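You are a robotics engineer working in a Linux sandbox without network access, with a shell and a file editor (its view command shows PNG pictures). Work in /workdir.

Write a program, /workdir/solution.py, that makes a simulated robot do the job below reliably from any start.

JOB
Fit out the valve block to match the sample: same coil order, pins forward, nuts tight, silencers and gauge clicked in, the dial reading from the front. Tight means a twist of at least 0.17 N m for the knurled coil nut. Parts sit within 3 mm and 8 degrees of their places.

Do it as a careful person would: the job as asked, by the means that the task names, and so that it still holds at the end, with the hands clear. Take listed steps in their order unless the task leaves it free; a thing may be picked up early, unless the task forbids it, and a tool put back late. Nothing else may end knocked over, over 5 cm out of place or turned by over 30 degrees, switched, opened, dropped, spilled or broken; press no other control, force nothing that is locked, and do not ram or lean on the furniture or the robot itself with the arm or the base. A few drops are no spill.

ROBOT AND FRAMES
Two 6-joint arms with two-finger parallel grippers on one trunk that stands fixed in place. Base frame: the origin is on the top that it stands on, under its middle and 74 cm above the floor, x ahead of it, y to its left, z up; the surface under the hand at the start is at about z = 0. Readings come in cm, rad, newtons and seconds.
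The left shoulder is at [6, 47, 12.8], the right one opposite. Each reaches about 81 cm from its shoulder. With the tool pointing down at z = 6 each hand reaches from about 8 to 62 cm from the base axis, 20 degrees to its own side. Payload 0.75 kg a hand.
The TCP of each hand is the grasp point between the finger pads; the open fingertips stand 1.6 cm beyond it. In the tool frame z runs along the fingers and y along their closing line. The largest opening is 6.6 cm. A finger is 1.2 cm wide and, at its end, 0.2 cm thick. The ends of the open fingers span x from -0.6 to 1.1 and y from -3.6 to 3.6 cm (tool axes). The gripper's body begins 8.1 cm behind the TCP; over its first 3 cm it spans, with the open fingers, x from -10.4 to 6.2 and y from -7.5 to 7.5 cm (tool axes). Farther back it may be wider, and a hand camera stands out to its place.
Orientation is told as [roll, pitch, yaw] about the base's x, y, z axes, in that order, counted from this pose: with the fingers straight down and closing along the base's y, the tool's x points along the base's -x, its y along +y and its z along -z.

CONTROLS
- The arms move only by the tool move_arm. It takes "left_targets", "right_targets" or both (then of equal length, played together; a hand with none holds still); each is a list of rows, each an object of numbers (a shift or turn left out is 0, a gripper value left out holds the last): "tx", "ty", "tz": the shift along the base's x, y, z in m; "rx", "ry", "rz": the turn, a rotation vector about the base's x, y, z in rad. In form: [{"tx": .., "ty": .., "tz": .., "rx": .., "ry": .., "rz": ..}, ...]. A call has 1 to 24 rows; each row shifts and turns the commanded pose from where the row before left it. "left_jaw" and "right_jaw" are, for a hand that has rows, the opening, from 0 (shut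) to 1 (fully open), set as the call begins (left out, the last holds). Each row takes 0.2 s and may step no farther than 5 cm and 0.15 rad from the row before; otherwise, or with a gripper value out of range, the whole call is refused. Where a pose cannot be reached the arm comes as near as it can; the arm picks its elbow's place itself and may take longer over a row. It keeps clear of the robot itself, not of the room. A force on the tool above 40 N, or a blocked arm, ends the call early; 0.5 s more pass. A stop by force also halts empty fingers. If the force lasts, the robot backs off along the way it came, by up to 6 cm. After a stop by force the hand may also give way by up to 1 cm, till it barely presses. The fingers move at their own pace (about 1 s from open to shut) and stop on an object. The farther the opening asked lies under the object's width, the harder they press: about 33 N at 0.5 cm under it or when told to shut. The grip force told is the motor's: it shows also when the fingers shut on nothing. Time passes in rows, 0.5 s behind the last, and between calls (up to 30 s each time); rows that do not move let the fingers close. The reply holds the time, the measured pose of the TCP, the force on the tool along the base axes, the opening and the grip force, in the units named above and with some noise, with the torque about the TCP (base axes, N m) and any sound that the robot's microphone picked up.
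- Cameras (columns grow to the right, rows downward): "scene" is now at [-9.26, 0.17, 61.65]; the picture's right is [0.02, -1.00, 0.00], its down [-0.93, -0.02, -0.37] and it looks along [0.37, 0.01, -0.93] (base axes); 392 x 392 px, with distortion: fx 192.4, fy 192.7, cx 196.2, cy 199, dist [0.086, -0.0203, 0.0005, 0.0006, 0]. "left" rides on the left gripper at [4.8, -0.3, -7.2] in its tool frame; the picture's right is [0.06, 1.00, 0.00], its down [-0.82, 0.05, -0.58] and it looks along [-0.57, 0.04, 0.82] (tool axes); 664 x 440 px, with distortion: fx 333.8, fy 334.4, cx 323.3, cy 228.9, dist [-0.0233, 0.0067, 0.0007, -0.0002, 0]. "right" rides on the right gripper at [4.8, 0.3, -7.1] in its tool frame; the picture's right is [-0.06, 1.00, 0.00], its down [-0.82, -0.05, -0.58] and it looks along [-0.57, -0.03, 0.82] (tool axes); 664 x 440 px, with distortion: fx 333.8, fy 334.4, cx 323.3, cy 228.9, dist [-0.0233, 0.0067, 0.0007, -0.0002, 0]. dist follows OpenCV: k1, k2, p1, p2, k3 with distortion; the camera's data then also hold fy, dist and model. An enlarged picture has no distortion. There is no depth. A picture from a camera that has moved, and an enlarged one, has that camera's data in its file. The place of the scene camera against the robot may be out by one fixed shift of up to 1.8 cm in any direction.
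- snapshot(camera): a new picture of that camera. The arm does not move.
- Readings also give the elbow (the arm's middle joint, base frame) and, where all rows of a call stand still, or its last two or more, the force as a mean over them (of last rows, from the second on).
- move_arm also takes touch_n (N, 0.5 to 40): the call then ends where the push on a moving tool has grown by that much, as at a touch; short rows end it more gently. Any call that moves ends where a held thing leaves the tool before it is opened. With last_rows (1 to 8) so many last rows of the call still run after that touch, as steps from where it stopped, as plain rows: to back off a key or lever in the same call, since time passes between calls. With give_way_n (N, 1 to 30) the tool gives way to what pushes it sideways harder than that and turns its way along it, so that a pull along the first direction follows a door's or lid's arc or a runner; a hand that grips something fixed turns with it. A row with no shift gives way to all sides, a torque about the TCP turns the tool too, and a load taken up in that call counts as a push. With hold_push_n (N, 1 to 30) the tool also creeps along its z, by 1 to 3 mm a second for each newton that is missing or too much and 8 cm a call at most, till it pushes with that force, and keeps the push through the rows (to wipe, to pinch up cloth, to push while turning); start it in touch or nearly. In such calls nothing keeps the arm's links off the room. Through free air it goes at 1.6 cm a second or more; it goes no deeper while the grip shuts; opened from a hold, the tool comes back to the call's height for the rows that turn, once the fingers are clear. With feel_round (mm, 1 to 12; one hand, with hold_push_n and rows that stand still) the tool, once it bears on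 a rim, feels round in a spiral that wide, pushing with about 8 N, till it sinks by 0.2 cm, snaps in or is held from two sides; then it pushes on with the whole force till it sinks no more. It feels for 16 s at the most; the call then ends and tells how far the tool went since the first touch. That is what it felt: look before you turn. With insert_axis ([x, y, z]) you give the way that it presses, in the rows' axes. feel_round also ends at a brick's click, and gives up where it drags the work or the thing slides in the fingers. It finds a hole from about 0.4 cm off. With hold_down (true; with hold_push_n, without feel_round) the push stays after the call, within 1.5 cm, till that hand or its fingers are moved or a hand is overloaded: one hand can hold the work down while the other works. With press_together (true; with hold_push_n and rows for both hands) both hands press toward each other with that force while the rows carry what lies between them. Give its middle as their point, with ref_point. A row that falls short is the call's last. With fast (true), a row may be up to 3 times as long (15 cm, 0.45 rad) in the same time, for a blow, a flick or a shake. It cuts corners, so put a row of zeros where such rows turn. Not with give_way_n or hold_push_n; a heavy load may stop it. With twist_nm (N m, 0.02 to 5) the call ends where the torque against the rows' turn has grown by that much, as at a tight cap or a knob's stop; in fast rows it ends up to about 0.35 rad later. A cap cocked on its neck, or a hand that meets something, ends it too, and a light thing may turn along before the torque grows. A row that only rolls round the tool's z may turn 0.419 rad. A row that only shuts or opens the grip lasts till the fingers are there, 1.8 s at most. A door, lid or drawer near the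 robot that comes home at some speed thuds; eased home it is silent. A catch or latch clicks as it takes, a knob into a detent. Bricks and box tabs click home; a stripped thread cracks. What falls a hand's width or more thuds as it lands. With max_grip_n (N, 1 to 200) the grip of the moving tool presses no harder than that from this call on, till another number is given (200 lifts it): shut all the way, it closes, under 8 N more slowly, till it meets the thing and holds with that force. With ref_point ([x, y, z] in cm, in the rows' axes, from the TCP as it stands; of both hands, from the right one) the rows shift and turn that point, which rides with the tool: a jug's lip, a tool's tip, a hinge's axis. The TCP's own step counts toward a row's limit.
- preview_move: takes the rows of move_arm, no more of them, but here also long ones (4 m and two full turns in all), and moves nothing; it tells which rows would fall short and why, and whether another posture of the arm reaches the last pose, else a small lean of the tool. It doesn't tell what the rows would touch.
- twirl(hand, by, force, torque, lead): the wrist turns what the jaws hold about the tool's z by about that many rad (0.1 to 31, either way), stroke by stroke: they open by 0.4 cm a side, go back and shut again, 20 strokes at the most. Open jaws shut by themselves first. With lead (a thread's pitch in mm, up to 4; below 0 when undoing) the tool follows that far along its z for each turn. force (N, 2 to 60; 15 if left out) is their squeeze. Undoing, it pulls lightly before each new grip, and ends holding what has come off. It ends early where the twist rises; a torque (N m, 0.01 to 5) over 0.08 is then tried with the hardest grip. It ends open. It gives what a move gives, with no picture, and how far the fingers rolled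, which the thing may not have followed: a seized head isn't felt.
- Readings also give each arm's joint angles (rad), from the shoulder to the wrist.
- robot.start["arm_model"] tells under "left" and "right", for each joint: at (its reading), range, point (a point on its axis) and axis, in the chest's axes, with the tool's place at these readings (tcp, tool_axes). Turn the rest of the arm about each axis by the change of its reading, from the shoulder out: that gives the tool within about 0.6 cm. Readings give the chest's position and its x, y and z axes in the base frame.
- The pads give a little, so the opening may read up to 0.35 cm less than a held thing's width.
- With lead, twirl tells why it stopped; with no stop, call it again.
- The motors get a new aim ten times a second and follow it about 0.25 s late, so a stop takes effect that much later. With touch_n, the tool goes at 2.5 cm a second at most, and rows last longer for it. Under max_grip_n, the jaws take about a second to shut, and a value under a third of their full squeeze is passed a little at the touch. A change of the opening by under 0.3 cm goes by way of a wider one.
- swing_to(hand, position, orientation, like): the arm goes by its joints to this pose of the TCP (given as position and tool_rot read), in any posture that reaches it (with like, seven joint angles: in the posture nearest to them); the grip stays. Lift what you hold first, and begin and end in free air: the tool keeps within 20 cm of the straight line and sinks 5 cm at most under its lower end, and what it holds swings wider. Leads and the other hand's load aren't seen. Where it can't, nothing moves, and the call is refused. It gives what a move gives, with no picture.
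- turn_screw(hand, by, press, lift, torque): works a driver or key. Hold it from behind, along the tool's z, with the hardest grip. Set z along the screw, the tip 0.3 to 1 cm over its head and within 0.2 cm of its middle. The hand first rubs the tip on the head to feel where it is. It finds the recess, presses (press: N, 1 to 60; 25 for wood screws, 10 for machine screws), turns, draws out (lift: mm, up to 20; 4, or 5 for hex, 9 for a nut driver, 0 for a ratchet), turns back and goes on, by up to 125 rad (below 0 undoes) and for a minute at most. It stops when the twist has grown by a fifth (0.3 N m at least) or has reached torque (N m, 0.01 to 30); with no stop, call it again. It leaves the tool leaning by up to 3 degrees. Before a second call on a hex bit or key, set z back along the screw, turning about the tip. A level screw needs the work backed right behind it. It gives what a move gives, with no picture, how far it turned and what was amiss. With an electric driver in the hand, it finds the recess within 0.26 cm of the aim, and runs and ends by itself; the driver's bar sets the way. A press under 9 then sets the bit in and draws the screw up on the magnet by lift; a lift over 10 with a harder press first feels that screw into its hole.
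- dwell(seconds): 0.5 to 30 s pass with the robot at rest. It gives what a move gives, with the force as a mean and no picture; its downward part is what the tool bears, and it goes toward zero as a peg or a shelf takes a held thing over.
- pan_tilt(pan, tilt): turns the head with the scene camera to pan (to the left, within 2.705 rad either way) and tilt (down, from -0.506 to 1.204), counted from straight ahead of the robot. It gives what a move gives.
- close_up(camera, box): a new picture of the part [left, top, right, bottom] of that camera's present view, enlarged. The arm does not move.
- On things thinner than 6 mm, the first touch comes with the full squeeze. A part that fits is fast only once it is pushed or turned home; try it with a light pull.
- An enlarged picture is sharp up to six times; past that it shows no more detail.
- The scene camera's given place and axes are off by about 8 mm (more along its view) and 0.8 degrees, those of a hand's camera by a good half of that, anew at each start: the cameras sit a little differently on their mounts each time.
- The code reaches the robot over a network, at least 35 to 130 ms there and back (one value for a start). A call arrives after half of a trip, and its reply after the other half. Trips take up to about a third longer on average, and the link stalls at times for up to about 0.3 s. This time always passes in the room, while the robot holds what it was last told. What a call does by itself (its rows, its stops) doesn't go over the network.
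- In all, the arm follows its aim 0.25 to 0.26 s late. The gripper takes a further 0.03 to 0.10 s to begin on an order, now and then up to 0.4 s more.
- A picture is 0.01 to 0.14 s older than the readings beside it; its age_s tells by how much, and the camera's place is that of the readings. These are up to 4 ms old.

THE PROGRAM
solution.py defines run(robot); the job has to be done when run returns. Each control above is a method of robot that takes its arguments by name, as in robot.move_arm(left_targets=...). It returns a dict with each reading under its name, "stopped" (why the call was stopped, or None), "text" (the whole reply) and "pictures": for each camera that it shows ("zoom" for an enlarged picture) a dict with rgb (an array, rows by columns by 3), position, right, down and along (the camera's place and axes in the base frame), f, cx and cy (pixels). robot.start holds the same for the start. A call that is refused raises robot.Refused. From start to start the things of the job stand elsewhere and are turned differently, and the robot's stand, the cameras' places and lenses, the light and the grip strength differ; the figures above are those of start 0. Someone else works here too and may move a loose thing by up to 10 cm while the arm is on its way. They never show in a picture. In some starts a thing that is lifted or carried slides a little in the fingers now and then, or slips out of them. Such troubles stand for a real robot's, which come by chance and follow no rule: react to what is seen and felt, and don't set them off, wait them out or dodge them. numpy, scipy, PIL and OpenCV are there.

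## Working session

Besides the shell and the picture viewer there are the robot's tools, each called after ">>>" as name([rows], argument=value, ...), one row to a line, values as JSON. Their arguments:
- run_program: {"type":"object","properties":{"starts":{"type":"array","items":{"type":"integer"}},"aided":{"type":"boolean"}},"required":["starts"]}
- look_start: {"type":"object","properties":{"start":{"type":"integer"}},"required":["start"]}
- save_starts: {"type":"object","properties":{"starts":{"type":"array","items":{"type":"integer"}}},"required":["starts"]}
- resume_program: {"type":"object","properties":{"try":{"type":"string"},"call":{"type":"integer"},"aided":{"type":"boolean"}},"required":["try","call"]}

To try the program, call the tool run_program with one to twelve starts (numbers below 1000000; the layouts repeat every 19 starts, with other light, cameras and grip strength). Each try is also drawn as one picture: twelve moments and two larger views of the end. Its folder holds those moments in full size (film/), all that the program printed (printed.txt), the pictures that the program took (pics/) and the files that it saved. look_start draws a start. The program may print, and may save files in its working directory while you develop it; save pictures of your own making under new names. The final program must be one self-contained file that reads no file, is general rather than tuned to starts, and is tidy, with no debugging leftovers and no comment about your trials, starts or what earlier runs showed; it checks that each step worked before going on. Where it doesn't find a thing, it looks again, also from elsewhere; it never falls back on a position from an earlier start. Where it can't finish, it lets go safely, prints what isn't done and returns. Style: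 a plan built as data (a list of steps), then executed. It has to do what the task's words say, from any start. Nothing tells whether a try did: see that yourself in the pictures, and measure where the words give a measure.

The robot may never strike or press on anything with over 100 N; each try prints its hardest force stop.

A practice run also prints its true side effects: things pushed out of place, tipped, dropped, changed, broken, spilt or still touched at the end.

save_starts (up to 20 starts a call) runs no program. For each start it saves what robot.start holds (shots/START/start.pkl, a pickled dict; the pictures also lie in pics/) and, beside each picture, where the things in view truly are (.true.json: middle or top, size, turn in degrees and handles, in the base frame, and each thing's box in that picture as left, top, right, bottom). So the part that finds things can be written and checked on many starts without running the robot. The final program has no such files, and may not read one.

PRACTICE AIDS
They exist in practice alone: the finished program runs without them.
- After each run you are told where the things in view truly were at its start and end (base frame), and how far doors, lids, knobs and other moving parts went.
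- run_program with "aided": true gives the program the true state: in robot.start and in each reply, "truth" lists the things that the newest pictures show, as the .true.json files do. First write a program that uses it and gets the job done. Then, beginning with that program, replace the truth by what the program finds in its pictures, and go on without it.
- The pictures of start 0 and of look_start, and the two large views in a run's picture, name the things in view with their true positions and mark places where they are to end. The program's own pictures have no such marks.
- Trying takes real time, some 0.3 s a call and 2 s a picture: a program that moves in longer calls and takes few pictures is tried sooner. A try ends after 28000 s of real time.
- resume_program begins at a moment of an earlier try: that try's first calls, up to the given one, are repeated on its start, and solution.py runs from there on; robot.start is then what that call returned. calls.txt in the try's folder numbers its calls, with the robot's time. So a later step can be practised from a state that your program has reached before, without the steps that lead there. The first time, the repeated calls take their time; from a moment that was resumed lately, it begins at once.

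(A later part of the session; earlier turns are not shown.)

View /workdir/v/a.png

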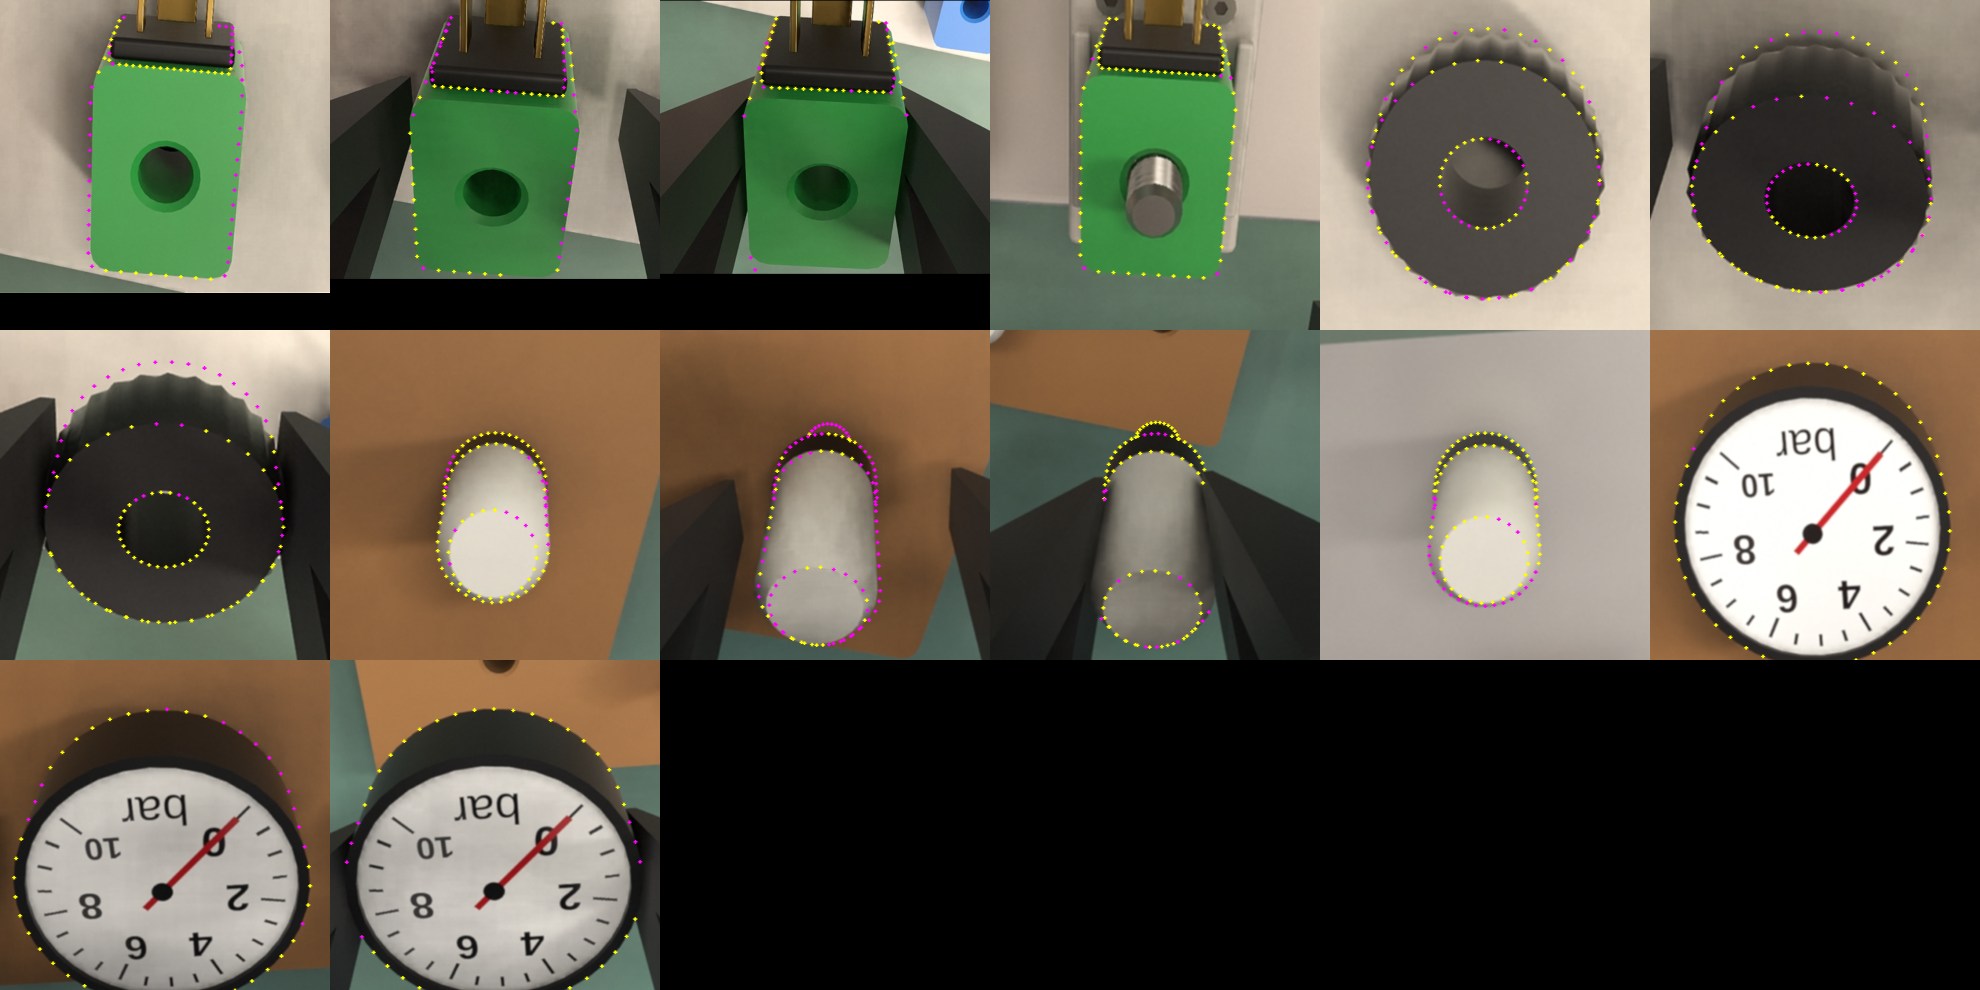

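```bash
cd /workdir; ls; ls dev src runs; wc -l src/*.py; cat src/a_geometry.py src/b_vision.py
```

```text
dev
pics
runs
shots
solution.py
src
start0
v
dev:
__pycache__
ba0.py
ba1.py
ba2.py
ba3.py
ba4.py
cal.pkl
exp1.py
exp2.py
exp3.py
feat.py
frames.pkl
harness.py
kin.py
lib.py
mont.py
mos.py
plot.py
replay.py
t1.py
t2.py
t3.py
t4.py
t5.py
t6.py
t7.py
t8.py

runs:
002_start1
003_start0
004_start0
005_start0
006_start0
007_start0
007_start1
007_start2
007_start3
007_start4
007_start5
007_start6
007_start7
007_start8
007_start9
008_start10
008_start12
008_start13
008_start16
008_start17
009_start0
010_start0
011_start0
012_start0

src:
a_geometry.py
b_vision.py
c_shapes.py
d_finding.py
e_arm.py
f_bench.py
   79 src/a_geometry.py
  190 src/b_vision.py
   21 src/c_shapes.py
   37 src/d_finding.py
  232 src/e_arm.py
  110 src/f_bench.py
  669 total
"""Fits out the valve block like the sample: coils, coil nuts, silencers and gauge.

Lengths are in cm, angles in rad, and a pose is a 4 x 4 matrix. The block's frame has its origin
on the middle port, x toward the valves, y to the left as seen from the front and z up.
"""
import itertools

import cv2
import numpy as np
from scipy.optimize import least_squares
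from scipy.spatial import ConvexHull
from scipy.spatial.transform import Rotation


class Trouble(Exception):
    """A step did not work out."""


# ---------------------------------------------------------------------------- poses

def pose(rotation=None, position=(0, 0, 0)):
    result = np.eye(4)
    result[:3, 3] = position
    if rotation is not None:
        result[:3, :3] = rotation
    return result


def shift(x=0.0, y=0.0, z=0.0):
    return pose(None, (x, y, z))


def turn(x=0.0, y=0.0, z=0.0):
    """The turn about the origin by a rotation vector."""
    return pose(cv2.Rodrigues(np.array([x, y, z], float))[0])


def from_vector(vector):
    """The pose for a shift followed by a rotation vector."""
    return shift(*vector[:3]) @ turn(*vector[3:])


def to_vector(frame):
    return np.r_[frame[:3, 3], Rotation.from_matrix(frame[:3, :3]).as_rotvec()]


def gap(start, end):
    """The shift and the turn that lead from one pose to another, in the outer axes."""
    return np.r_[end[:3, 3] - start[:3, 3], to_vector(end @ inverse(start))[3:]]


def inverse(frame):
    return pose(frame[:3, :3].T, -frame[:3, :3].T @ frame[:3, 3])


def apply(frame, points):
    return np.asarray(points, float) @ frame[:3, :3].T + frame[:3, 3]


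def from_axes(axes, position):
    left, _, right = np.linalg.svd(np.array(axes, float).T)
    return pose(left @ right, position)


def heading(frame):
    return np.arctan2(frame[1, 0], frame[0, 0])


def wrap(angle):
    return (angle + np.pi) % (2 * np.pi) - np.pi


def norm(vector):
    return np.linalg.norm(vector, axis=-1)


DOWN = turn(y=np.pi)


# ---------------------------------------------------------------------------- pictures and edges

class View:
    """A picture without distortion, and the pose of the camera that took it."""

    def __init__(self, picture, camera=None):
        self.rgb = cv2.GaussianBlur(picture["rgb"].astype(np.float32), (0, 0), 0.7)
        self.focal = picture["f"]
        self.centre = np.array([picture["cx"], picture["cy"]])
        self.size = np.array(self.rgb.shape[1::-1])
        self.camera = told_camera(picture) if camera is None else camera
        self.blinds = []

    def project(self, points):
        seen = apply(inverse(self.camera), points)
        return self.centre + self.focal * seen[..., :2] / np.maximum(seen[..., 2:], 0.1)

    def meet_level(self, pixel, height):
        """The point at that height which shows at the pixel."""
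        ray = self.camera[:3, :3] @ np.r_[(pixel - self.centre) / self.focal, 1]
        return self.camera[:3, 3] + ray * (height - self.camera[2, 3]) / ray[2]

    def holds(self, pixels, margin=2):
        return ((pixels > margin) & (pixels < self.size - 1 - margin)).all(-1)

    def scale(self, point):
        """Pixels per cm at that point."""
        return self.focal / max(apply(inverse(self.camera), point)[2], 1.0)

    def colours(self, pixels):
        grid = pixels.reshape(-1, pixels.shape[-2], 2).astype(np.float32)
        found = cv2.remap(self.rgb, grid, None, cv2.INTER_LINEAR, borderMode=cv2.BORDER_REPLICATE)
        return found.reshape(pixels.shape[:-1] + (3,))


def told_camera(picture):
    return from_axes([picture["right"], picture["down"], picture["along"]], picture["position"])


class Solid:
    """A convex piece. Its tone weighs red, green and blue so that it stands out from the rest."""

    def __init__(self, corners, tone=None):
        hull = ConvexHull(corners)
        self.corners = hull.points[hull.vertices]
        self.planes = np.unique(hull.equations.round(5), axis=0)
        self.tone = tone

    def hides(self, eye, points, margin=0.0):
        """Whether the piece, grown by the margin, lies between the eye and each point."""
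        room = margin - self.planes[:, :3] @ eye - self.planes[:, 3]
        rate = (points - eye) @ self.planes[:, :3].T
        crossing = room / np.where(np.abs(rate) < 1e-9, 1e-9, rate)
        enters = np.where(rate <= -1e-9, crossing, 0).max(1)
        return enters < np.where(rate > -1e-9, crossing, 1).min(1).clip(max=1)

    def distance(self, points):
        """A lower bound of how far the points lie outside the piece."""
        return (points @ self.planes[:, :3].T + self.planes[:, 3]).max(-1)

    def outline(self, frame, view, count=48):
        """Edge rows along the piece's silhouette."""
        pixels = view.project(apply(frame, self.corners))
        order = cv2.convexHull(pixels.astype(np.float32), clockwise=True, returnPoints=False)[:, 0]
        order = np.r_[order, order[0]]
        run = np.r_[0, np.cumsum(norm(np.diff(pixels[order], axis=0)))]
        places = (np.arange(count) + 0.5) * run[-1] / count
        side = np.searchsorted(run, places) - 1
        along = np.diff(self.corners[order], axis=0)[side]
        share = (places - run[side]) / np.diff(run)[side]
        return edge_rows(self.corners[order][side] + share[:, None] * along, along, self.tone)


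def edge_rows(points, along, tone):
    """Rows of point, direction and tone; the toned side lies to the left, seen from outside."""
    return np.c_[points, along / norm(along)[:, None], np.tile(tone, (len(points), 1))]


def circle(radius, height, count=32, middle=(0, 0)):
    angles = (np.arange(count) + 0.5) * 2 * np.pi / count
    return np.c_[middle[0] + radius * np.cos(angles), middle[1] + radius * np.sin(angles),
                 np.full(count, float(height))]


def round_edge(radius, height, tone, count=24, middle=(0, 0)):
    points = circle(radius, height, count, middle)
    return edge_rows(points, np.cross((0, 0, 1), points - (*middle, height)), tone)


def straight_edge(start, end, tone, count=8):
    points = np.linspace(start, end, 2 * count + 1)[1::2]
    return edge_rows(points, np.tile(np.subtract(end, start), (count, 1)), tone)


def lathed(profile, tone=None):
    """The piece whose (radius, height) profile is turned about z."""
    return Solid(np.vstack([circle(radius, height) for radius, height in profile]), tone)


def box(xs, ys, zs, tone=None):
    return Solid(list(itertools.product(xs, ys, zs)), tone)


class Shape:
    """Convex pieces, and the edges that show on their upper faces or just below them."""

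    def __init__(self, solids, marks=()):
        self.solids = solids
        self.marks = list(marks)

    def edges(self, frame, view):
        """The edge rows that the view shows of the shape at that pose."""
        rows = np.vstack(self.marks + [solid.outline(frame, view) for solid in self.solids
                                       if solid.tone is not None])
        points = apply(frame, rows[:, :3])
        seen = view.holds(view.project(points), 4)
        eye = apply(inverse(frame), view.camera[:3, 3])
        raised = rows[:, :3].copy()
        raised[:sum(map(len, self.marks)), 2] += 0.12
        for solid in self.solids:
            seen &= ~solid.hides(eye, raised, -0.015)
        for solid, place, margin in view.blinds:
            back = inverse(place)
            seen &= ~solid.hides(apply(back, view.camera[:3, 3]), apply(back, points), margin)
        return rows[seen]


ANY, DARK, LIGHT = (0, 0, 0), (-1 / 3, -1 / 3, -1 / 3), (1 / 3, 1 / 3, 1 / 3)


def find_edges(view, frame, rows, reach):
    """For each edge row: its normal in the picture, the edge's pixel, and whether it was found."""
    pixels = view.project(apply(frame, rows[:, :3]))
    along = view.project(apply(frame, rows[:, :3] + 0.01 * rows[:, 3:6])) - pixels
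    normal = np.c_[-along[:, 1], along[:, 0]] / np.maximum(norm(along), 1e-9)[:, None]
    steps = np.arange(-np.ceil(reach) - 1.5, np.ceil(reach) + 1.6, 0.5)
    profile = view.colours(pixels[:, None] + normal[:, None] * steps[:, None])
    drop, steps = profile[:, :-4] - profile[:, 4:], steps[2:-2]
    strength = np.where(rows[:, 6:].any(1)[:, None], np.einsum("nsc,nc->ns", drop, rows[:, 6:]),
                        norm(drop) / np.sqrt(3))
    before, at, after = strength[:, :-2], strength[:, 1:-1], strength[:, 2:]
    peak = (at >= before) & (at > after) & (at > 4)
    worth = peak * np.sqrt(at.clip(0, 60)) * np.exp(-0.7 * (steps[1:-1] / reach) ** 2)
    best = np.arange(len(rows)), worth.argmax(1)
    bend = np.minimum(before[best] - 2 * at[best] + after[best], -1e-6)
    offset = steps[1:-1][best[1]] + np.clip(0.25 * (before[best] - after[best]) / bend, -0.5, 0.5)
    return normal, pixels + normal * offset[:, None], peak.any(1)


def misfit(view, frame, rows, normal, target):
    """How far the rows lie from their edges in pixels, and the slope of that by the shape's pose."""
    relative = inverse(view.camera) @ frame
    seen = apply(relative, rows[:, :3])
    flat = seen[:, :2] / seen[:, 2:]
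    pull = view.focal / seen[:, 2:] * np.c_[normal, -(normal * flat).sum(1)] @ relative[:3, :3]
    miss = ((view.centre + view.focal * flat - target) * normal).sum(1)
    return miss, np.c_[pull, np.cross(rows[:, :3], pull)]


class Fit:
    """The pose at which a shape's edges match the views, starting from a guess.

    The spread tells how far the pose may lie from the guess along and about the shape's own axes,
    and the reach how far edges are sought at first. The support is the share of edges that match.
    """

    def __init__(self, shape, views, guess, spread, reach=0.4):
        self.pose = guess
        stiffness = np.diag(1 / np.square(spread))
        for stage in np.geomspace(reach, 0.03, 6):
            found = []
            for view in views:
                rows = shape.edges(self.pose, view)
                if len(rows):
                    pixels = max(stage * view.scale(self.pose[:3, 3]), 2.0)
                    found.append((view, rows, pixels, *find_edges(view, self.pose, rows, pixels)))
            self.count = sum(len(entry[1]) for entry in found)
            for _ in range(3):
                self.information, pull, matches = np.zeros((6, 6)), np.zeros(6), 0
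                for view, rows, pixels, normal, target, good in found:
                    miss, slope = misfit(view, self.pose, rows, normal, target)
                    weight = good / (1 + (2 * miss / pixels) ** 2) ** 2 * (4 / pixels) ** 2
                    self.information += slope.T @ (weight[:, None] * slope)
                    pull += slope.T @ (weight * miss)
                    matches += (good & (np.abs(miss) < 0.6 * pixels)).sum()
                pull += stiffness @ to_vector(inverse(guess) @ self.pose)
                self.pose = self.pose @ from_vector(-np.linalg.solve(self.information + stiffness, pull))
        self.support = matches / max(self.count, 20)
```

```bash
cd /workdir; cat src/c_shapes.py src/d_finding.py src/e_arm.py
```

```text
# ---------------------------------------------------------------------------- what things look like

PORTS = [shift(0, y, 0) for y in (6.2, 0, -6.2)]
TUBES = [shift(6.6, y, 0) for y in (5.2, 0, -5.2)]
BLOCK_HEIGHT, VALVE_TOP, TUBE_TOP = 2.4, 2.8, 7.0
BLUE_RING = (-0.7, 0, 0.7)

BLOCK = Shape(
    [box((4.2, 8.7), (tube[1, 3] - 1.4, tube[1, 3] + 1.4), (0, VALVE_TOP)) for tube in TUBES],
    [round_edge(0.795, 0, BLUE_RING, 32, port[:2, 3]) for port in PORTS]
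    + [round_edge(0.095, 2.88, DARK, 10, (4.65, tube[1, 3] + y)) for tube in TUBES for y in (-0.9, 0.9)]
    + [round_edge(0.3, TUBE_TOP, ANY, 12, tube[:2, 3]) for tube in TUBES])


def fingers(width):
    """The two fingers in the tool's frame."""
    sections = [(1.6, -0.27, 0.78, 0.25), (-4.6, -1.5, 2.0, 2.6)]
    return [Solid([(x, side * (width / 2 + y), z) for z, back, front, thick in sections
                   for x in (back, front) for y in (0.08, thick)]) for side in (1, -1)]


# ---------------------------------------------------------------------------- finding things

def blobs(view, mask, height, smallest, largest):
    """The pixels of each patch of the mask whose width, taken at that height, is in the range."""
    count, labels, stats, middles = cv2.connectedComponentsWithStats(mask.astype(np.uint8))
    for label in range(1, count):
        width = stats[label, 2:4].max() / view.scale(view.meet_level(middles[label], height))
        if stats[label, 4] >= 12 and smallest < width < largest:
            yield np.argwhere(labels == label)[:, ::-1].astype(float)


def find_block(view, guess=None):
    """The best fit of the block in the view, by its blue port rings; None if it is not there."""
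    height = BLOCK_HEIGHT if guess is None else guess[2, 3]
    eye = view.camera[:3, 3]
    rings = [view.meet_level((pixels.min(0) + pixels.max(0)) / 2, height)
             for pixels in blobs(view, view.rgb @ BLUE_RING > 30, height, 1.1, 2.3)]
    starts = []
    for left, right in itertools.permutations(rings, 2):
        for first, second in itertools.combinations(PORTS, 2):
            ratio = (first[1, 3] - second[1, 3]) / norm(left - right)
            start = (shift(*eye + ratio * (left - eye))
                     @ turn(z=np.arctan2(*(left - right)[1::-1]) - np.pi / 2) @ inverse(first))
            if abs(ratio - 1) < (0.07 if guess is None else 0.25) and (guess is None or (
                    norm(gap(start, guess)[:2]) < 5 and abs(gap(start, guess)[5]) < 0.3)):
                starts.append(start)
    best = None
    for tilt in (0,) if guess is None else (0, 0.03, -0.03, 0.06, -0.06, 0.09, -0.09):
        for start in starts:
            fit = Fit(BLOCK, [view], start @ turn(y=tilt), [0.5] * 3 + [0.04] * 3, 0.2)
            if best is None or fit.support * fit.count > best.support * best.count:
                best = fit
        if best and best.support > 0.9:
            break
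    return best if best and best.support > 0.55 else None


# ---------------------------------------------------------------------------- the arms

JOINTS = [0, 1, 3, 4, 5, 6]
FULL_OPENING = 6.6


class Chain:
    """The kinematics of one arm."""

    def __init__(self, model, chest):
        self.rest = np.array(model["at"])[JOINTS]
        self.limits = np.array(model["range"])[JOINTS]
        self.points = apply(chest, np.array(model["point"])[JOINTS])
        self.axes = np.array(model["axis"])[JOINTS] @ chest[:3, :3].T
        self.axes /= norm(self.axes)[:, None]
        self.tool = chest @ from_axes(model["tool_axes"], model["tcp"])
        self.foot = self.points[0, :2]

    def links(self, joints):
        frames = [np.eye(4)]
        for axis, point, angle in zip(self.axes, self.points, joints - self.rest):
            rotation = cv2.Rodrigues(axis * angle)[0]
            frames.append(frames[-1] @ pose(rotation, point - rotation @ point))
        return np.array(frames)

    def forward(self, joints):
        return self.links(joints)[-1] @ self.tool

    def jacobian(self, joints, point):
        """How a point that rides on the tool shifts and turns with each joint."""
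        frames = self.links(joints)[:-1]
        axes = np.einsum("nij,nj->ni", frames[:, :3, :3], self.axes)
        points = np.einsum("nij,nj->ni", frames[:, :3, :3], self.points) + frames[:, :3, 3]
        return np.vstack([np.cross(axes, point - points).T, axes.T])

    def solve(self, target, joints=None):
        """The joints for a pose, near the given ones or else with the elbow up."""
        fresh = joints is None
        if fresh:
            bearing = [np.arctan2(*(frame[1::-1, 3] - self.foot[::-1])) for frame in (target, self.tool)]
            joints = np.array([self.rest[0] + self.axes[0, 2] * wrap(bearing[0] - bearing[1]), 0.1, 1.4, 0, 1.5, 0])
            joints[5] = np.sign(self.axes[5] @ self.tool[:3, 2]) * heading(inverse(self.forward(joints)) @ target)
        for _ in range(30):
            here = self.forward(joints)
            step = np.linalg.lstsq(self.jacobian(joints, here[:3, 3]), gap(here, target), rcond=None)[0]
            joints = joints + step / max(1, np.abs(step).max() / 0.4)
            if np.abs(step).max() < 1e-5:
                return wrap(joints) if fresh else joints
        raise Trouble("a pose is out of reach")


class Arm:
    """One arm. Poses are true ones: its calibration leads from the readings to them."""

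    def __init__(self, robot, side):
        self.robot, self.side = robot, side
        start = robot.start
        self.chain = Chain(start["arm_model"][side], from_axes(start["chest axes"], start["chest position"]))
        self.note(start)
        self.lens = start["pictures"][side]
        self.told_mount = inverse(self.chain.forward(self.read)) @ told_camera(self.lens)
        self.errors = np.zeros(18)
        self.command = None
        self.lag_change = np.zeros((2, 6))
        self.opening = FULL_OPENING

    def note(self, reply):
        rotation = Rotation.from_euler("xyz", reply[self.side + "_tool_rot"]).as_matrix()
        told = pose(rotation, reply[self.side + "_position"]) @ DOWN
        self.read = self.chain.solve(told, np.array(reply[self.side + "_joint angles"])[JOINTS])
        self.width = reply[self.side + "_gripper_width"]
        self.force = np.array(reply[self.side + "_wrist_force"])
        self.text = reply["text"]
        return reply

    def stand(self, errors):
        return shift(*self.chain.foot) @ from_vector(errors[12:]) @ shift(*-self.chain.foot)

    def true_tool(self, read, errors):
        """The errors are those of the six joints, of the camera's mount and of the arm's stand."""
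        return self.stand(errors) @ self.chain.forward(read + errors[:6])

    def true_mount(self, errors):
        return from_vector(errors[6:12]) @ self.told_mount

    @property
    def tool(self):
        return self.true_tool(self.read, self.errors)

    @property
    def mount(self):
        return self.true_mount(self.errors)

    def joints_for(self, target, near=None):
        """The readings at which the tool is truly at the target."""
        seed = None if near is None else near + self.errors[:6]
        return self.chain.solve(inverse(self.stand(self.errors)) @ target, seed) - self.errors[:6]

    def reaches(self, target):
        try:
            joints = self.joints_for(target)
        except Trouble:
            return False
        low, high = self.chain.limits.T
        return ((joints > low + (0.12, 0.12, 0.42, 0.12, 0.12, 0.12)) & (joints < high - 0.12)).all()

    def lags(self, joints):
        """How far each joint trails its command when it last moved up, and when down."""
        radius = norm(self.chain.forward(joints)[:2, 3] - self.chain.foot)
        return self.lag_change + 1e-3 * np.array([[-2.5, 0.16 * radius - 5, 1, -2, -3, -2.5],
                                                  [2.5, 0.68 * radius - 3, 10, 2, 3, 2.5]])

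    def anchor(self):
        """Makes the command known again by giving it as a whole pose."""
        command = self.read - self.lags(self.read)[1]
        target = self.chain.forward(command)
        orientation = Rotation.from_matrix((target @ DOWN.T)[:3, :3]).as_euler("xyz")
        self.note(self.robot.swing_to(hand=self.side, position=target[:3, 3].tolist(),
                                      orientation=orientation.tolist(), like=np.insert(command, 2, 0).tolist()))
        self.command = command

    def message(self, rows):
        keys = ("tx", "ty", "tz", "rx", "ry", "rz")
        return {self.side + "_targets": [dict(zip(keys, np.r_[row[:3] / 100, row[3:]].tolist())) for row in rows]}

    def send(self, rows, **options):
        """Moves by rows of shift and turn. Raises when the arm is stopped or falls short."""
        for first in range(0, len(rows), 24):
            reply = self.note(self.robot.move_arm(**self.message(rows[first:first + 24]), **options))
            if reply["stopped"] or "out of reach" in reply["text"]:
                self.command = None
                raise Trouble(f"the {self.side} arm was stopped: {reply['stopped'] or 'out of reach'}")

    def follow(self, path, free=True, **options):
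        """Takes the readings along a path of joints, with commands that allow for the lag."""
        if self.command is None:
            self.anchor()
        lag, before, commands = self.read - self.command, self.read, [self.command]
        for joints in path:
            way = np.sign(joints - before) * (np.abs(joints - before) > 1e-4)
            up, down = self.lags(joints)
            lag = np.where(way > 0, up, np.where(way < 0, down, lag))
            if before is self.read:
                commands.append(before - lag)
            commands.append(joints - lag)
            before = joints
        rows = []
        for step in self.steps(commands):
            pieces = int(max(norm(step[:3]) / 4.8, norm(step[3:]) / 0.145)) + 1
            rows += [step / pieces] * pieces
        self.send(rows + [np.zeros(6)], **options)
        self.command = commands[-1]
        if free:
            change = np.clip(self.read - self.command - lag, -0.01, 0.01)
            self.lag_change += 0.7 * change * np.array([way > 0, way < 0])

    def steps(self, path):
        frames = [self.chain.forward(joints) for joints in path]
        return [gap(start, end) for start, end in zip(frames, frames[1:])]

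    def route(self, start, end):
        """A path between two postures that runs no lower than the straight line."""
        ends = [self.chain.forward(joints) for joints in (start, end)]
        count = int(max(norm(gap(*ends)[:3]) / 3.0, np.abs(end - start).max() / 0.11)) + 1
        path = []
        for share in np.arange(1, count + 1) / count:
            joints = start + share * (end - start)
            frame = self.chain.forward(joints)
            frame[2, 3] = max(frame[2, 3], (1 - share) * ends[0][2, 3] + share * ends[1][2, 3])
            path.append(self.chain.solve(frame, joints))
        return path

    def can_visit(self, *targets):
        """Whether the arm gets to these poses, one after the other, without meeting the robot."""
        if not all(self.reaches(target) for target in targets):
            return False
        path = [self.read if self.command is None else self.command]
        for target in targets:
            end = self.joints_for(target)
            leg = self.route(path[-1], end)
            path += leg[::-len(leg) * len(targets) // 22][::-1]
        reply = self.robot.preview_move(**self.message(self.steps(path)))
        return "fall short" not in " ".join(reply)

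    def travel(self, target):
        self.follow(self.route(self.read, self.joints_for(target)))

    def glide(self, target, pace=1.0, free=True, **options):
        """Goes to a pose in a straight line, by so many cm a row."""
        start, path = self.tool, [self.read]
        step = gap(start, target)
        count = int(max(norm(step[:3]) / pace, norm(step[3:]) / 0.1)) + 1
        for share in np.arange(1, count + 1) / count:
            frame = pose((turn(*share * step[3:]) @ start)[:3, :3], start[:3, 3] + share * step[:3])
            path.append(self.joints_for(frame, path[-1]))
        self.follow(path[1:], free, **options)

    def settle(self, target, point=(0, 0, 0), within=0.04):
        """Corrects the pose until a point of the tool is in its place."""
        for attempt in range(10):
            here = apply(self.tool, point)
            error = np.r_[apply(target, point) - here, gap(self.tool, target)[3:]]
            if norm(error * (1, 1, 0.4, 3, 3, 3)) < within * (1.2 + 0.1 * attempt):
                return
            slope = self.chain.jacobian(self.read, apply(self.chain.forward(self.read), point))
            wrist = np.linalg.solve(slope, error)[3:]
            wrist *= np.abs(wrist) > 0.005
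            rest = np.linalg.solve(slope[:3, :3], error[:3] - slope[:3, 3:] @ wrist)
            rest *= np.abs(rest) * norm(slope[:3, :3].T) > 0.4 * within
            self.follow([self.read + np.r_[rest, wrist]])
        if norm(gap(self.tool, target)[:3]) > 0.3:
            raise Trouble(f"the {self.side} hand does not get to its place")

    def grip(self, opening, force=200):
        """Sets the opening and waits for the fingers."""
        self.opening = opening
        self.send([np.zeros(6)] * 5, **{self.side + "_jaw": opening / FULL_OPENING}, max_grip_n=force)

    def look(self, points):
        """An enlarged view of the points with the hand's camera."""
        camera = self.tool @ self.mount
        pixels = View(self.lens, camera).project(points)
        size = np.array(self.lens["rgb"].shape[1::-1])
        low, high = pixels.min(0).clip(0, size), pixels.max(0).clip(0, size)
        half = size / 2 * np.clip(((high - low) / size).max(), 0.2, 1)
        middle = np.clip((low + high) / 2, half, size - half)
        frame = np.r_[middle - half, middle + half].round().astype(int).tolist()
        view = View(self.robot.close_up(camera=self.side, box=frame)["pictures"]["zoom"], camera)
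        view.blinds = [(solid, self.tool, 0.06) for solid in fingers(self.width)]
        return view
```

```bash
cd /workdir; cat src/f_bench.py; cat dev/lib.py dev/harness.py dev/replay.py dev/t6.py dev/t7.py
```

```text
# ---------------------------------------------------------------------------- the bench

TRAVEL_HEIGHT = 14.5
SURVEY_TILES = [(x, y) for x in (27, -2, 56) for y in (0, 29, -29)]
CALIBRATION_VIEWS = [(0, 0, 0), (0, 0.25, 0), (0.7, 0, 0.2), (1.5, 0, 0), (2.3, -0.15, 0), (3.1, 0, 0),
                     (-2.3, 0.15, 0), (-1.5, 0, 0), (-0.7, 0, -0.2), (0, -0.25, 0)]


class Bench:
    """The two arms, the head camera and where the block is."""

    def __init__(self, robot):
        self.robot = robot
        self.arms = [Arm(robot, "left"), Arm(robot, "right")]
        self.block = None
        self.sightings = []
        self.head_shift = np.zeros(3)
        self.head = None

    def rise(self, arm, height=TRAVEL_HEIGHT):
        if arm.tool[2, 3] < height - 1:
            arm.glide(shift(z=height - arm.tool[2, 3]) @ arm.tool, 2.0)

    def park(self, arm):
        place = shift(*arm.chain.foot + (25, 0), 28) @ DOWN
        if norm(gap(arm.tool, place)[:3]) > 3:
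            self.rise(arm)
            arm.travel(place)

    def use(self, arm):
        for other in self.arms:
            if other is not arm:
                self.park(other)

    def head_view(self, x, y, half=18.0):
        """An enlarged view of a square of the bench with the head camera."""
        if self.head is None:
            self.robot.pan_tilt(pan=0.0, tilt=1.2)
            self.head = self.robot.snapshot(camera="scene")["pictures"]["scene"]
        whole = View(self.head)
        flat = (whole.project(box((x - half, x + half), (y - half, y + half), (0, 4)).corners) - whole.centre)
        square = (flat ** 2).sum(1, keepdims=True) / whole.focal ** 2
        pixels = whole.centre + flat * np.polyval([self.head["dist"][1], self.head["dist"][0], 1], square)
        frame = np.r_[pixels.min(0), pixels.max(0)].clip(0, np.tile(whole.size, 2)).round().astype(int)
        picture = self.robot.close_up(camera="scene", box=frame.tolist())["pictures"]["zoom"]
        return View(picture, shift(*self.head_shift) @ told_camera(picture))

    def locate_block(self):
        for arm in self.arms:
            self.park(arm)
        for x, y in [(20, 0), (14, 0), *SURVEY_TILES]:
            fit = find_block(self.head_view(x, y))
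            if fit and fit.count > 100:
                eye, seen = told_camera(self.head)[:3, 3], fit.pose[:3, 3]
                place = eye + (seen - eye) * (BLOCK_HEIGHT - eye[2]) / (seen[2] - eye[2])
                self.block = shift(*place) @ turn(z=heading(fit.pose))
                self.block_from_head = seen
                return
        raise Trouble("the valve block is not to be seen")

    def calibrate(self, arm):
        """Looks at the block from all round, to learn how the arm's readings and camera are off."""
        self.use(arm)
        aim = apply(self.block, (3.0, 0, 2.5))
        good = 0
        for yaw, pitch, roll in CALIBRATION_VIEWS:
            attitude = turn(z=yaw * np.sign(arm.chain.foot[1]) * -1) @ turn(roll, pitch, 0) @ DOWN
            target = shift(*aim - apply(attitude @ arm.mount, (0, -3.5, 18.0))) @ attitude
            if not arm.can_visit(target):
                continue
            arm.travel(target)
            margin = 4.5 if good == 0 else 2.5
            view = arm.look(apply(self.block, np.vstack([circle(margin, 0, 8, port[:2, 3]) for port in PORTS]
                                                        + [circle(margin / 2, TUBE_TOP, 8, tube[:2, 3]) for tube in TUBES])))
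            fit = find_block(view, self.block)
            if fit and fit.count > 80:
                good += 1
                self.sightings.append((arm, arm.read, view, fit))
                self.adjust()
        if good < 5:
            raise Trouble(f"the {arm.side} hand does not see the block well enough")
        self.head_shift = self.block[:3, 3] - self.block_from_head

    def adjust(self):
        """Finds the block's pose and the arms' errors that explain all sightings best."""
        noise = np.diag(np.square([0.012] * 3 + [0.0008] * 3))
        weights = [np.linalg.cholesky(np.linalg.inv(np.linalg.inv(fit.information + np.eye(6)) + noise)).T
                   for *_, fit in self.sightings]
        spread = np.tile([0.03] * 6 + [0.45] * 3 + [0.007] * 3 + [0.12] * 3 + [0.003] * 3, 2)

        def unpack(values):
            return shift(values[0], values[1], BLOCK_HEIGHT) @ turn(z=values[2]), values[3:].reshape(2, -1)

        def residuals(values):
            block, errors = unpack(values)
            found = [values[3:] / spread, (values[:2] - self.block[:2, 3]) / 2.0]
            for (arm, read, view, fit), weight in zip(self.sightings, weights):
                own = errors[self.arms.index(arm)]
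                camera = arm.true_tool(read, own) @ arm.true_mount(own)
                miss = weight @ to_vector(inverse(fit.pose) @ view.camera @ inverse(camera) @ block)
                found.append(miss / (1 + (norm(miss) / 6) ** 2) ** 0.25)
            return np.concatenate(found)

        start = np.r_[self.block[:2, 3], heading(self.block), self.arms[0].errors, self.arms[1].errors]
        result = least_squares(residuals, start, x_scale=np.r_[1, 1, 0.03, spread], max_nfev=12)
        self.block, errors = unpack(result.x)
        for arm, values in zip(self.arms, errors):
            arm.errors = values


import glob,os
exec(''.join(open(f).read() for f in sorted(glob.glob('/workdir/src/[a-z]_*.py'))))
np.set_printoptions(precision=3,suppress=True,linewidth=200)
def undist(p):
    if 'dist' not in p: return p
    K=np.array([[p['f'],0,p['cx']],[0,p['fy'],p['cy']],[0,0,1.]]);N=K.copy();N[1,1]=p['f']
    mx,my=cv2.initUndistortRectifyMap(K,np.array(p['dist'],float),None,N,p['rgb'].shape[1::-1],cv2.CV_32FC1)
    q={k:v for k,v in p.items() if k not in('dist','fy')}; q['rgb']=cv2.remap(p['rgb'],mx,my,cv2.INTER_CUBIC); return q
def draw(view,items,crop=None,scale=1,size=None):
    """items: (shape,pose)"""
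    im=view.rgb.clip(0,255).astype(np.uint8)[...,::-1]
    o=np.zeros(2)
    if crop is not None:
        c=view.project(crop[0]); r=crop[1]*view.scale(crop[0]); scale=(size or 300)/(2*r); o=c-r
        im=cv2.warpAffine(im,np.array([[scale,0,-o[0]*scale],[0,scale,-o[1]*scale]]),(size or 300,)*2,flags=cv2.INTER_CUBIC)
    else: im=cv2.warpAffine(im,np.array([[scale,0,0],[0,scale,0.]]),tuple((view.size*scale).astype(int)),flags=cv2.INTER_CUBIC)
    im=im.copy()
    for sh,T in items:
        rows=sh.edges(T,view)
        if not len(rows): continue
        n,t,g=find_edges(view,T,rows,2.0); uv=view.project(apply(T,rows[:,:3]))
        for u,tt,gg in zip(uv,t,g):
            ok=gg and norm(u-tt)<1.2
            cv2.circle(im,tuple(np.int32(np.round((u-o)*scale*16))),20,(0,255,255) if ok else (255,0,255),-1,cv2.LINE_AA,4)
    return im
import pickle,traceback,time,sys
sys.path.insert(0,'/workdir/dev')
class Logged:
    def __init__(s,robot): s._r=robot; s.start=robot.start; s.Refused=robot.Refused; s.log=[]; s.truth=robot.start.get('truth')
    def __getattr__(s,name):
        f=getattr(s._r,name)
        def call(**k):
            r=f(**k); s.log.append((name,k,strip(r)))
            if r.get('truth'): s.truth=r['truth']
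            return r
        return call
def strip(r):
    r=dict(r)
    if 'pictures' in r: r['pictures']={c:{k:v for k,v in p.items() if k!='rgb'} for c,p in r['pictures'].items()}
    return r
def logged(fn):
    def run(robot):
        L=Logged(robot)
        try: fn(L)
        except Exception: traceback.print_exc(file=sys.stdout)
        pickle.dump(dict(start=strip(robot.start),log=L.log),open('log.pkl','wb'))
    return run
import pickle,glob,cv2,os
class Diverged(BaseException): pass
class Replay:
    class Refused(Exception): pass
    def __init__(s,folder):
        d=pickle.load(open(folder+'/log.pkl','rb')); s.folder=folder; s.start=d['start']; s.log=d['log']; s.k=0; s.truth=s.start.get('truth')
        for c,p in s.start['pictures'].items(): p['rgb']=cv2.imread(f'{folder}/pics/000_{c}.png')[...,::-1].copy()
        files=sorted((f for f in glob.glob(folder+'/pics/*.png') if '/000_' not in f),key=lambda f:int(os.path.basename(f).split('_')[0]))
        s.files=dict(zip([i+1 for i,l in enumerate(s.log) if l[2].get('pictures')],files))
    def at(s,n):
        r=dict(s.log[n-1][2])
        if r.get('pictures'): r['pictures']={c:dict(p,rgb=cv2.imread(s.files[n])[...,::-1].copy()) for c,p in r['pictures'].items()}
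        return r
    def __getattr__(s,name):
        def call(**k):
            if s.k>=len(s.log) or s.log[s.k][0]!=name: raise Diverged(s.k,name)
            s.k+=1; r=s.at(s.k); s.truth=r.get('truth') or s.truth
            return r
        return call
import sys,pickle; sys.path.insert(0,'dev')
from lib import *; from mont import mont
from replay import *
if not os.path.exists('dev/cal2.pkl'):
    BB=Bench(Replay('runs/010_start0')); BB.locate_block()
    for a in BB.arms: BB.calibrate(a)
    pickle.dump((BB.block,[a.errors for a in BB.arms]),open('dev/cal2.pkl','wb')); print(to_vector(BB.block),[a.errors for a in BB.arms])
BB=Bench(Replay('runs/010_start0')); OLD=pickle.load(open('dev/cal.pkl','rb')); NB,NE=pickle.load(open('dev/cal2.pkl','rb'))
def load(f):
    B,S=pickle.load(open(f,'rb')); out=[]
    for l,d,T,w,tr in S:
        k=int(l[:3] in('sil','pre')); a=BB.arms[k]; a.errors=OLD['errors'][k]; a.read=a.joints_for(T); a.errors=NE[k]; T=a.tool
        v=View.__new__(View); v.__dict__=dict(d); v.camera=T@a.mount; v.rgb=v.rgb.astype('f4'); v.blinds=[(s,T,0.06) for s in fingers(w)]; v.tool=T; v.label=l; v.width=w; out.append(v)
    return NB,out
B,V=load('runs/010_start0/shots.pkl'); _,V2=load('runs/012_start0/shots.pkl')
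if __name__=='__main__':
    g=lambda v:(255*(v.rgb[...,::-1]/255)**0.6).astype(np.uint8)
    print([(i,v.label) for i,v in enumerate(V2)][11:])
    ims=[g(V[i]) for i in (5,12,22,33)]+[g(V2[i]) for i in (13,17)]
    for im,v in zip(ims,[V[5],V[12],V[22],V[33],V2[13],V2[17]]):
        for s,T,m in v.blinds: cv2.polylines(im,[cv2.convexHull(np.int32(v.project(apply(T,s.corners))))],True,(0,255,255),1)
    mont(ims,3,'v/a.png')
import sys; sys.path.insert(0,'dev')
from t6 import *
GREEN=(-0.6,1,-0.6)
def rounded(a,b,r,zs,tone):
    P=np.vstack([circle(r,z,16) for z in zs]); P[:,:2]+=np.sign(P[:,:2])*(a-r,b-r); return Solid(P,tone)
def coil(p):
    a,b,r,rb,rc,cx,cy,z0,z1=p
    return Shape([rounded(a,b,r,(0,3),GREEN),box((-cx,-a),(-cy,cy),(z0,z1),DARK),box((-2.7,-1.8),(-0.65,0.65),(0.8,2.0))],[round_edge(rb,rc,DARK,32)])
def nut(p):
    r,rb,z0=p; h=1.4
    return Shape([lathed([(0.8,0),(r,z0),(r,h)],DARK)],[round_edge(rb,h,ANY,32),round_edge(r,h,ANY,32)])
def sil(p):
    rs,zs,rc,zc,rb,zb,rt,rs0=p
    return Shape([lathed([(rs0,0),(rs,0.1),(rs,zs)],DARK),lathed([(rc,zs),(rc,zc)],DARK),lathed([(rb,zc),(rb,zb),(rt,4.9)],LIGHT)],[round_edge(rt,4.9,ANY,24)])
def gauge(p):
    r,z0,rd,zd=p
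    return Shape([lathed([(0.3,0),(0.3,1.5)]),lathed([(0.6,1.5),(0.6,z0)]),lathed([(r,z0),(r,4)],DARK)],[round_edge(rd,zd,LIGHT,48)])
def run(name,f,p,groups,out,yaw=1e-4):
    p=np.array(p,float); poses=[g[1] for g in groups]; sp=[.5,.5,.5,.001,.001,yaw]; poses=[shift(*T[:3,3])@turn(z=heading(T)) for T in poses]
    for it in range(5):
        poses=[Fit(f(p),[V[i] for i in g[0]],T,sp,0.4 if it==0 else 0.1).pose for g,T in zip(groups,poses)]
        # linearise
        A=[];b=[]
        for k,(g,T) in enumerate(zip(groups,poses)):
            for i in g[0]:
                v=V[i]
                def allrows(q):
                    s=f(q); return np.vstack(s.marks+[x.outline(T,v) for x in s.solids if x.tone is not None])
                r0=allrows(p); vis=f(p).edges(T,v); keep=np.array([(norm(vis[:,:3]-r[:3])<1e-9).any() for r in r0])
                n,t,good=find_edges(v,T,r0,max(3,0.07*v.scale(T[:3,3]))); m,sl=misfit(v,T,r0,n,t); w=keep*good/(1+(m/2)**2)
                D=np.array([(misfit(v,T,allrows(p+1e-4*e),n,t)[0]-m)/1e-4 for e in np.eye(len(p))]).T; w=w*(np.abs(D).max(1)<400)
                J=np.zeros((len(m),6*len(groups))); J[:,6*k:6*k+6]=sl
                A.append(w[:,None]*np.c_[D,J]); b.append(w*m)
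        A=np.vstack(A+[np.diag(np.r_[np.ones(len(p))/0.1,np.tile(1/np.array(sp),len(groups))])]); b=np.r_[np.concatenate(b),np.zeros(A.shape[1])]
        d=np.linalg.lstsq(A,-b,rcond=None)[0]; p+=d[:len(p)]; poses=[T@from_vector(d[len(p)+6*k:][:6]) for k,T in enumerate(poses)]
    print(name,p)
    for g,T in zip(groups,poses):
        F=Fit(f(p),[V[i] for i in g[0]],T,sp,0.1); print('  ',g[0],to_vector(F.pose),round(F.support,2),'in tool',to_vector(inverse(V[g[0][-1]].tool@DOWN)@F.pose))
        out+=[draw(V[i],[(f(p),F.pose)],(apply(F.pose,(0,0,2 if name!='nut' else 0.7)),2.6 if name!='nut' else 1.7),size=330) for i in (g[0][0],g[0][-1])[:len(g[0])]]
H=lambda i,h:V[i].tool@DOWN@shift(z=-h)
o=[]
run('coil',coil,[1.45,1.1,.25,.42,2.9,1.8,.88,.5,2.4],[([0,1,2],H(2,2.4)),([4],H(4,2.4)),([7],B@TUBES[0]@shift(z=2.8))],o,0.1)
run('nut',nut,[1.17,.43,0.25],[([8,9,10],H(10,1.9)),([12],H(12,1.9))],o)
run('sil',sil,[.33,1.5,.8,2.05,.78,4.6,.62,.27],[([18,19,20],H(20,3.8)),([22],H(22,3.8)),([25],B@PORTS[2]@shift(z=-1.4))],o)
run('gauge',gauge,[2,2.4,1.83,4],[([26,27,28],H(28,4)),([30],H(30,4))],o)
mont(o,6,'v/a.png')
```

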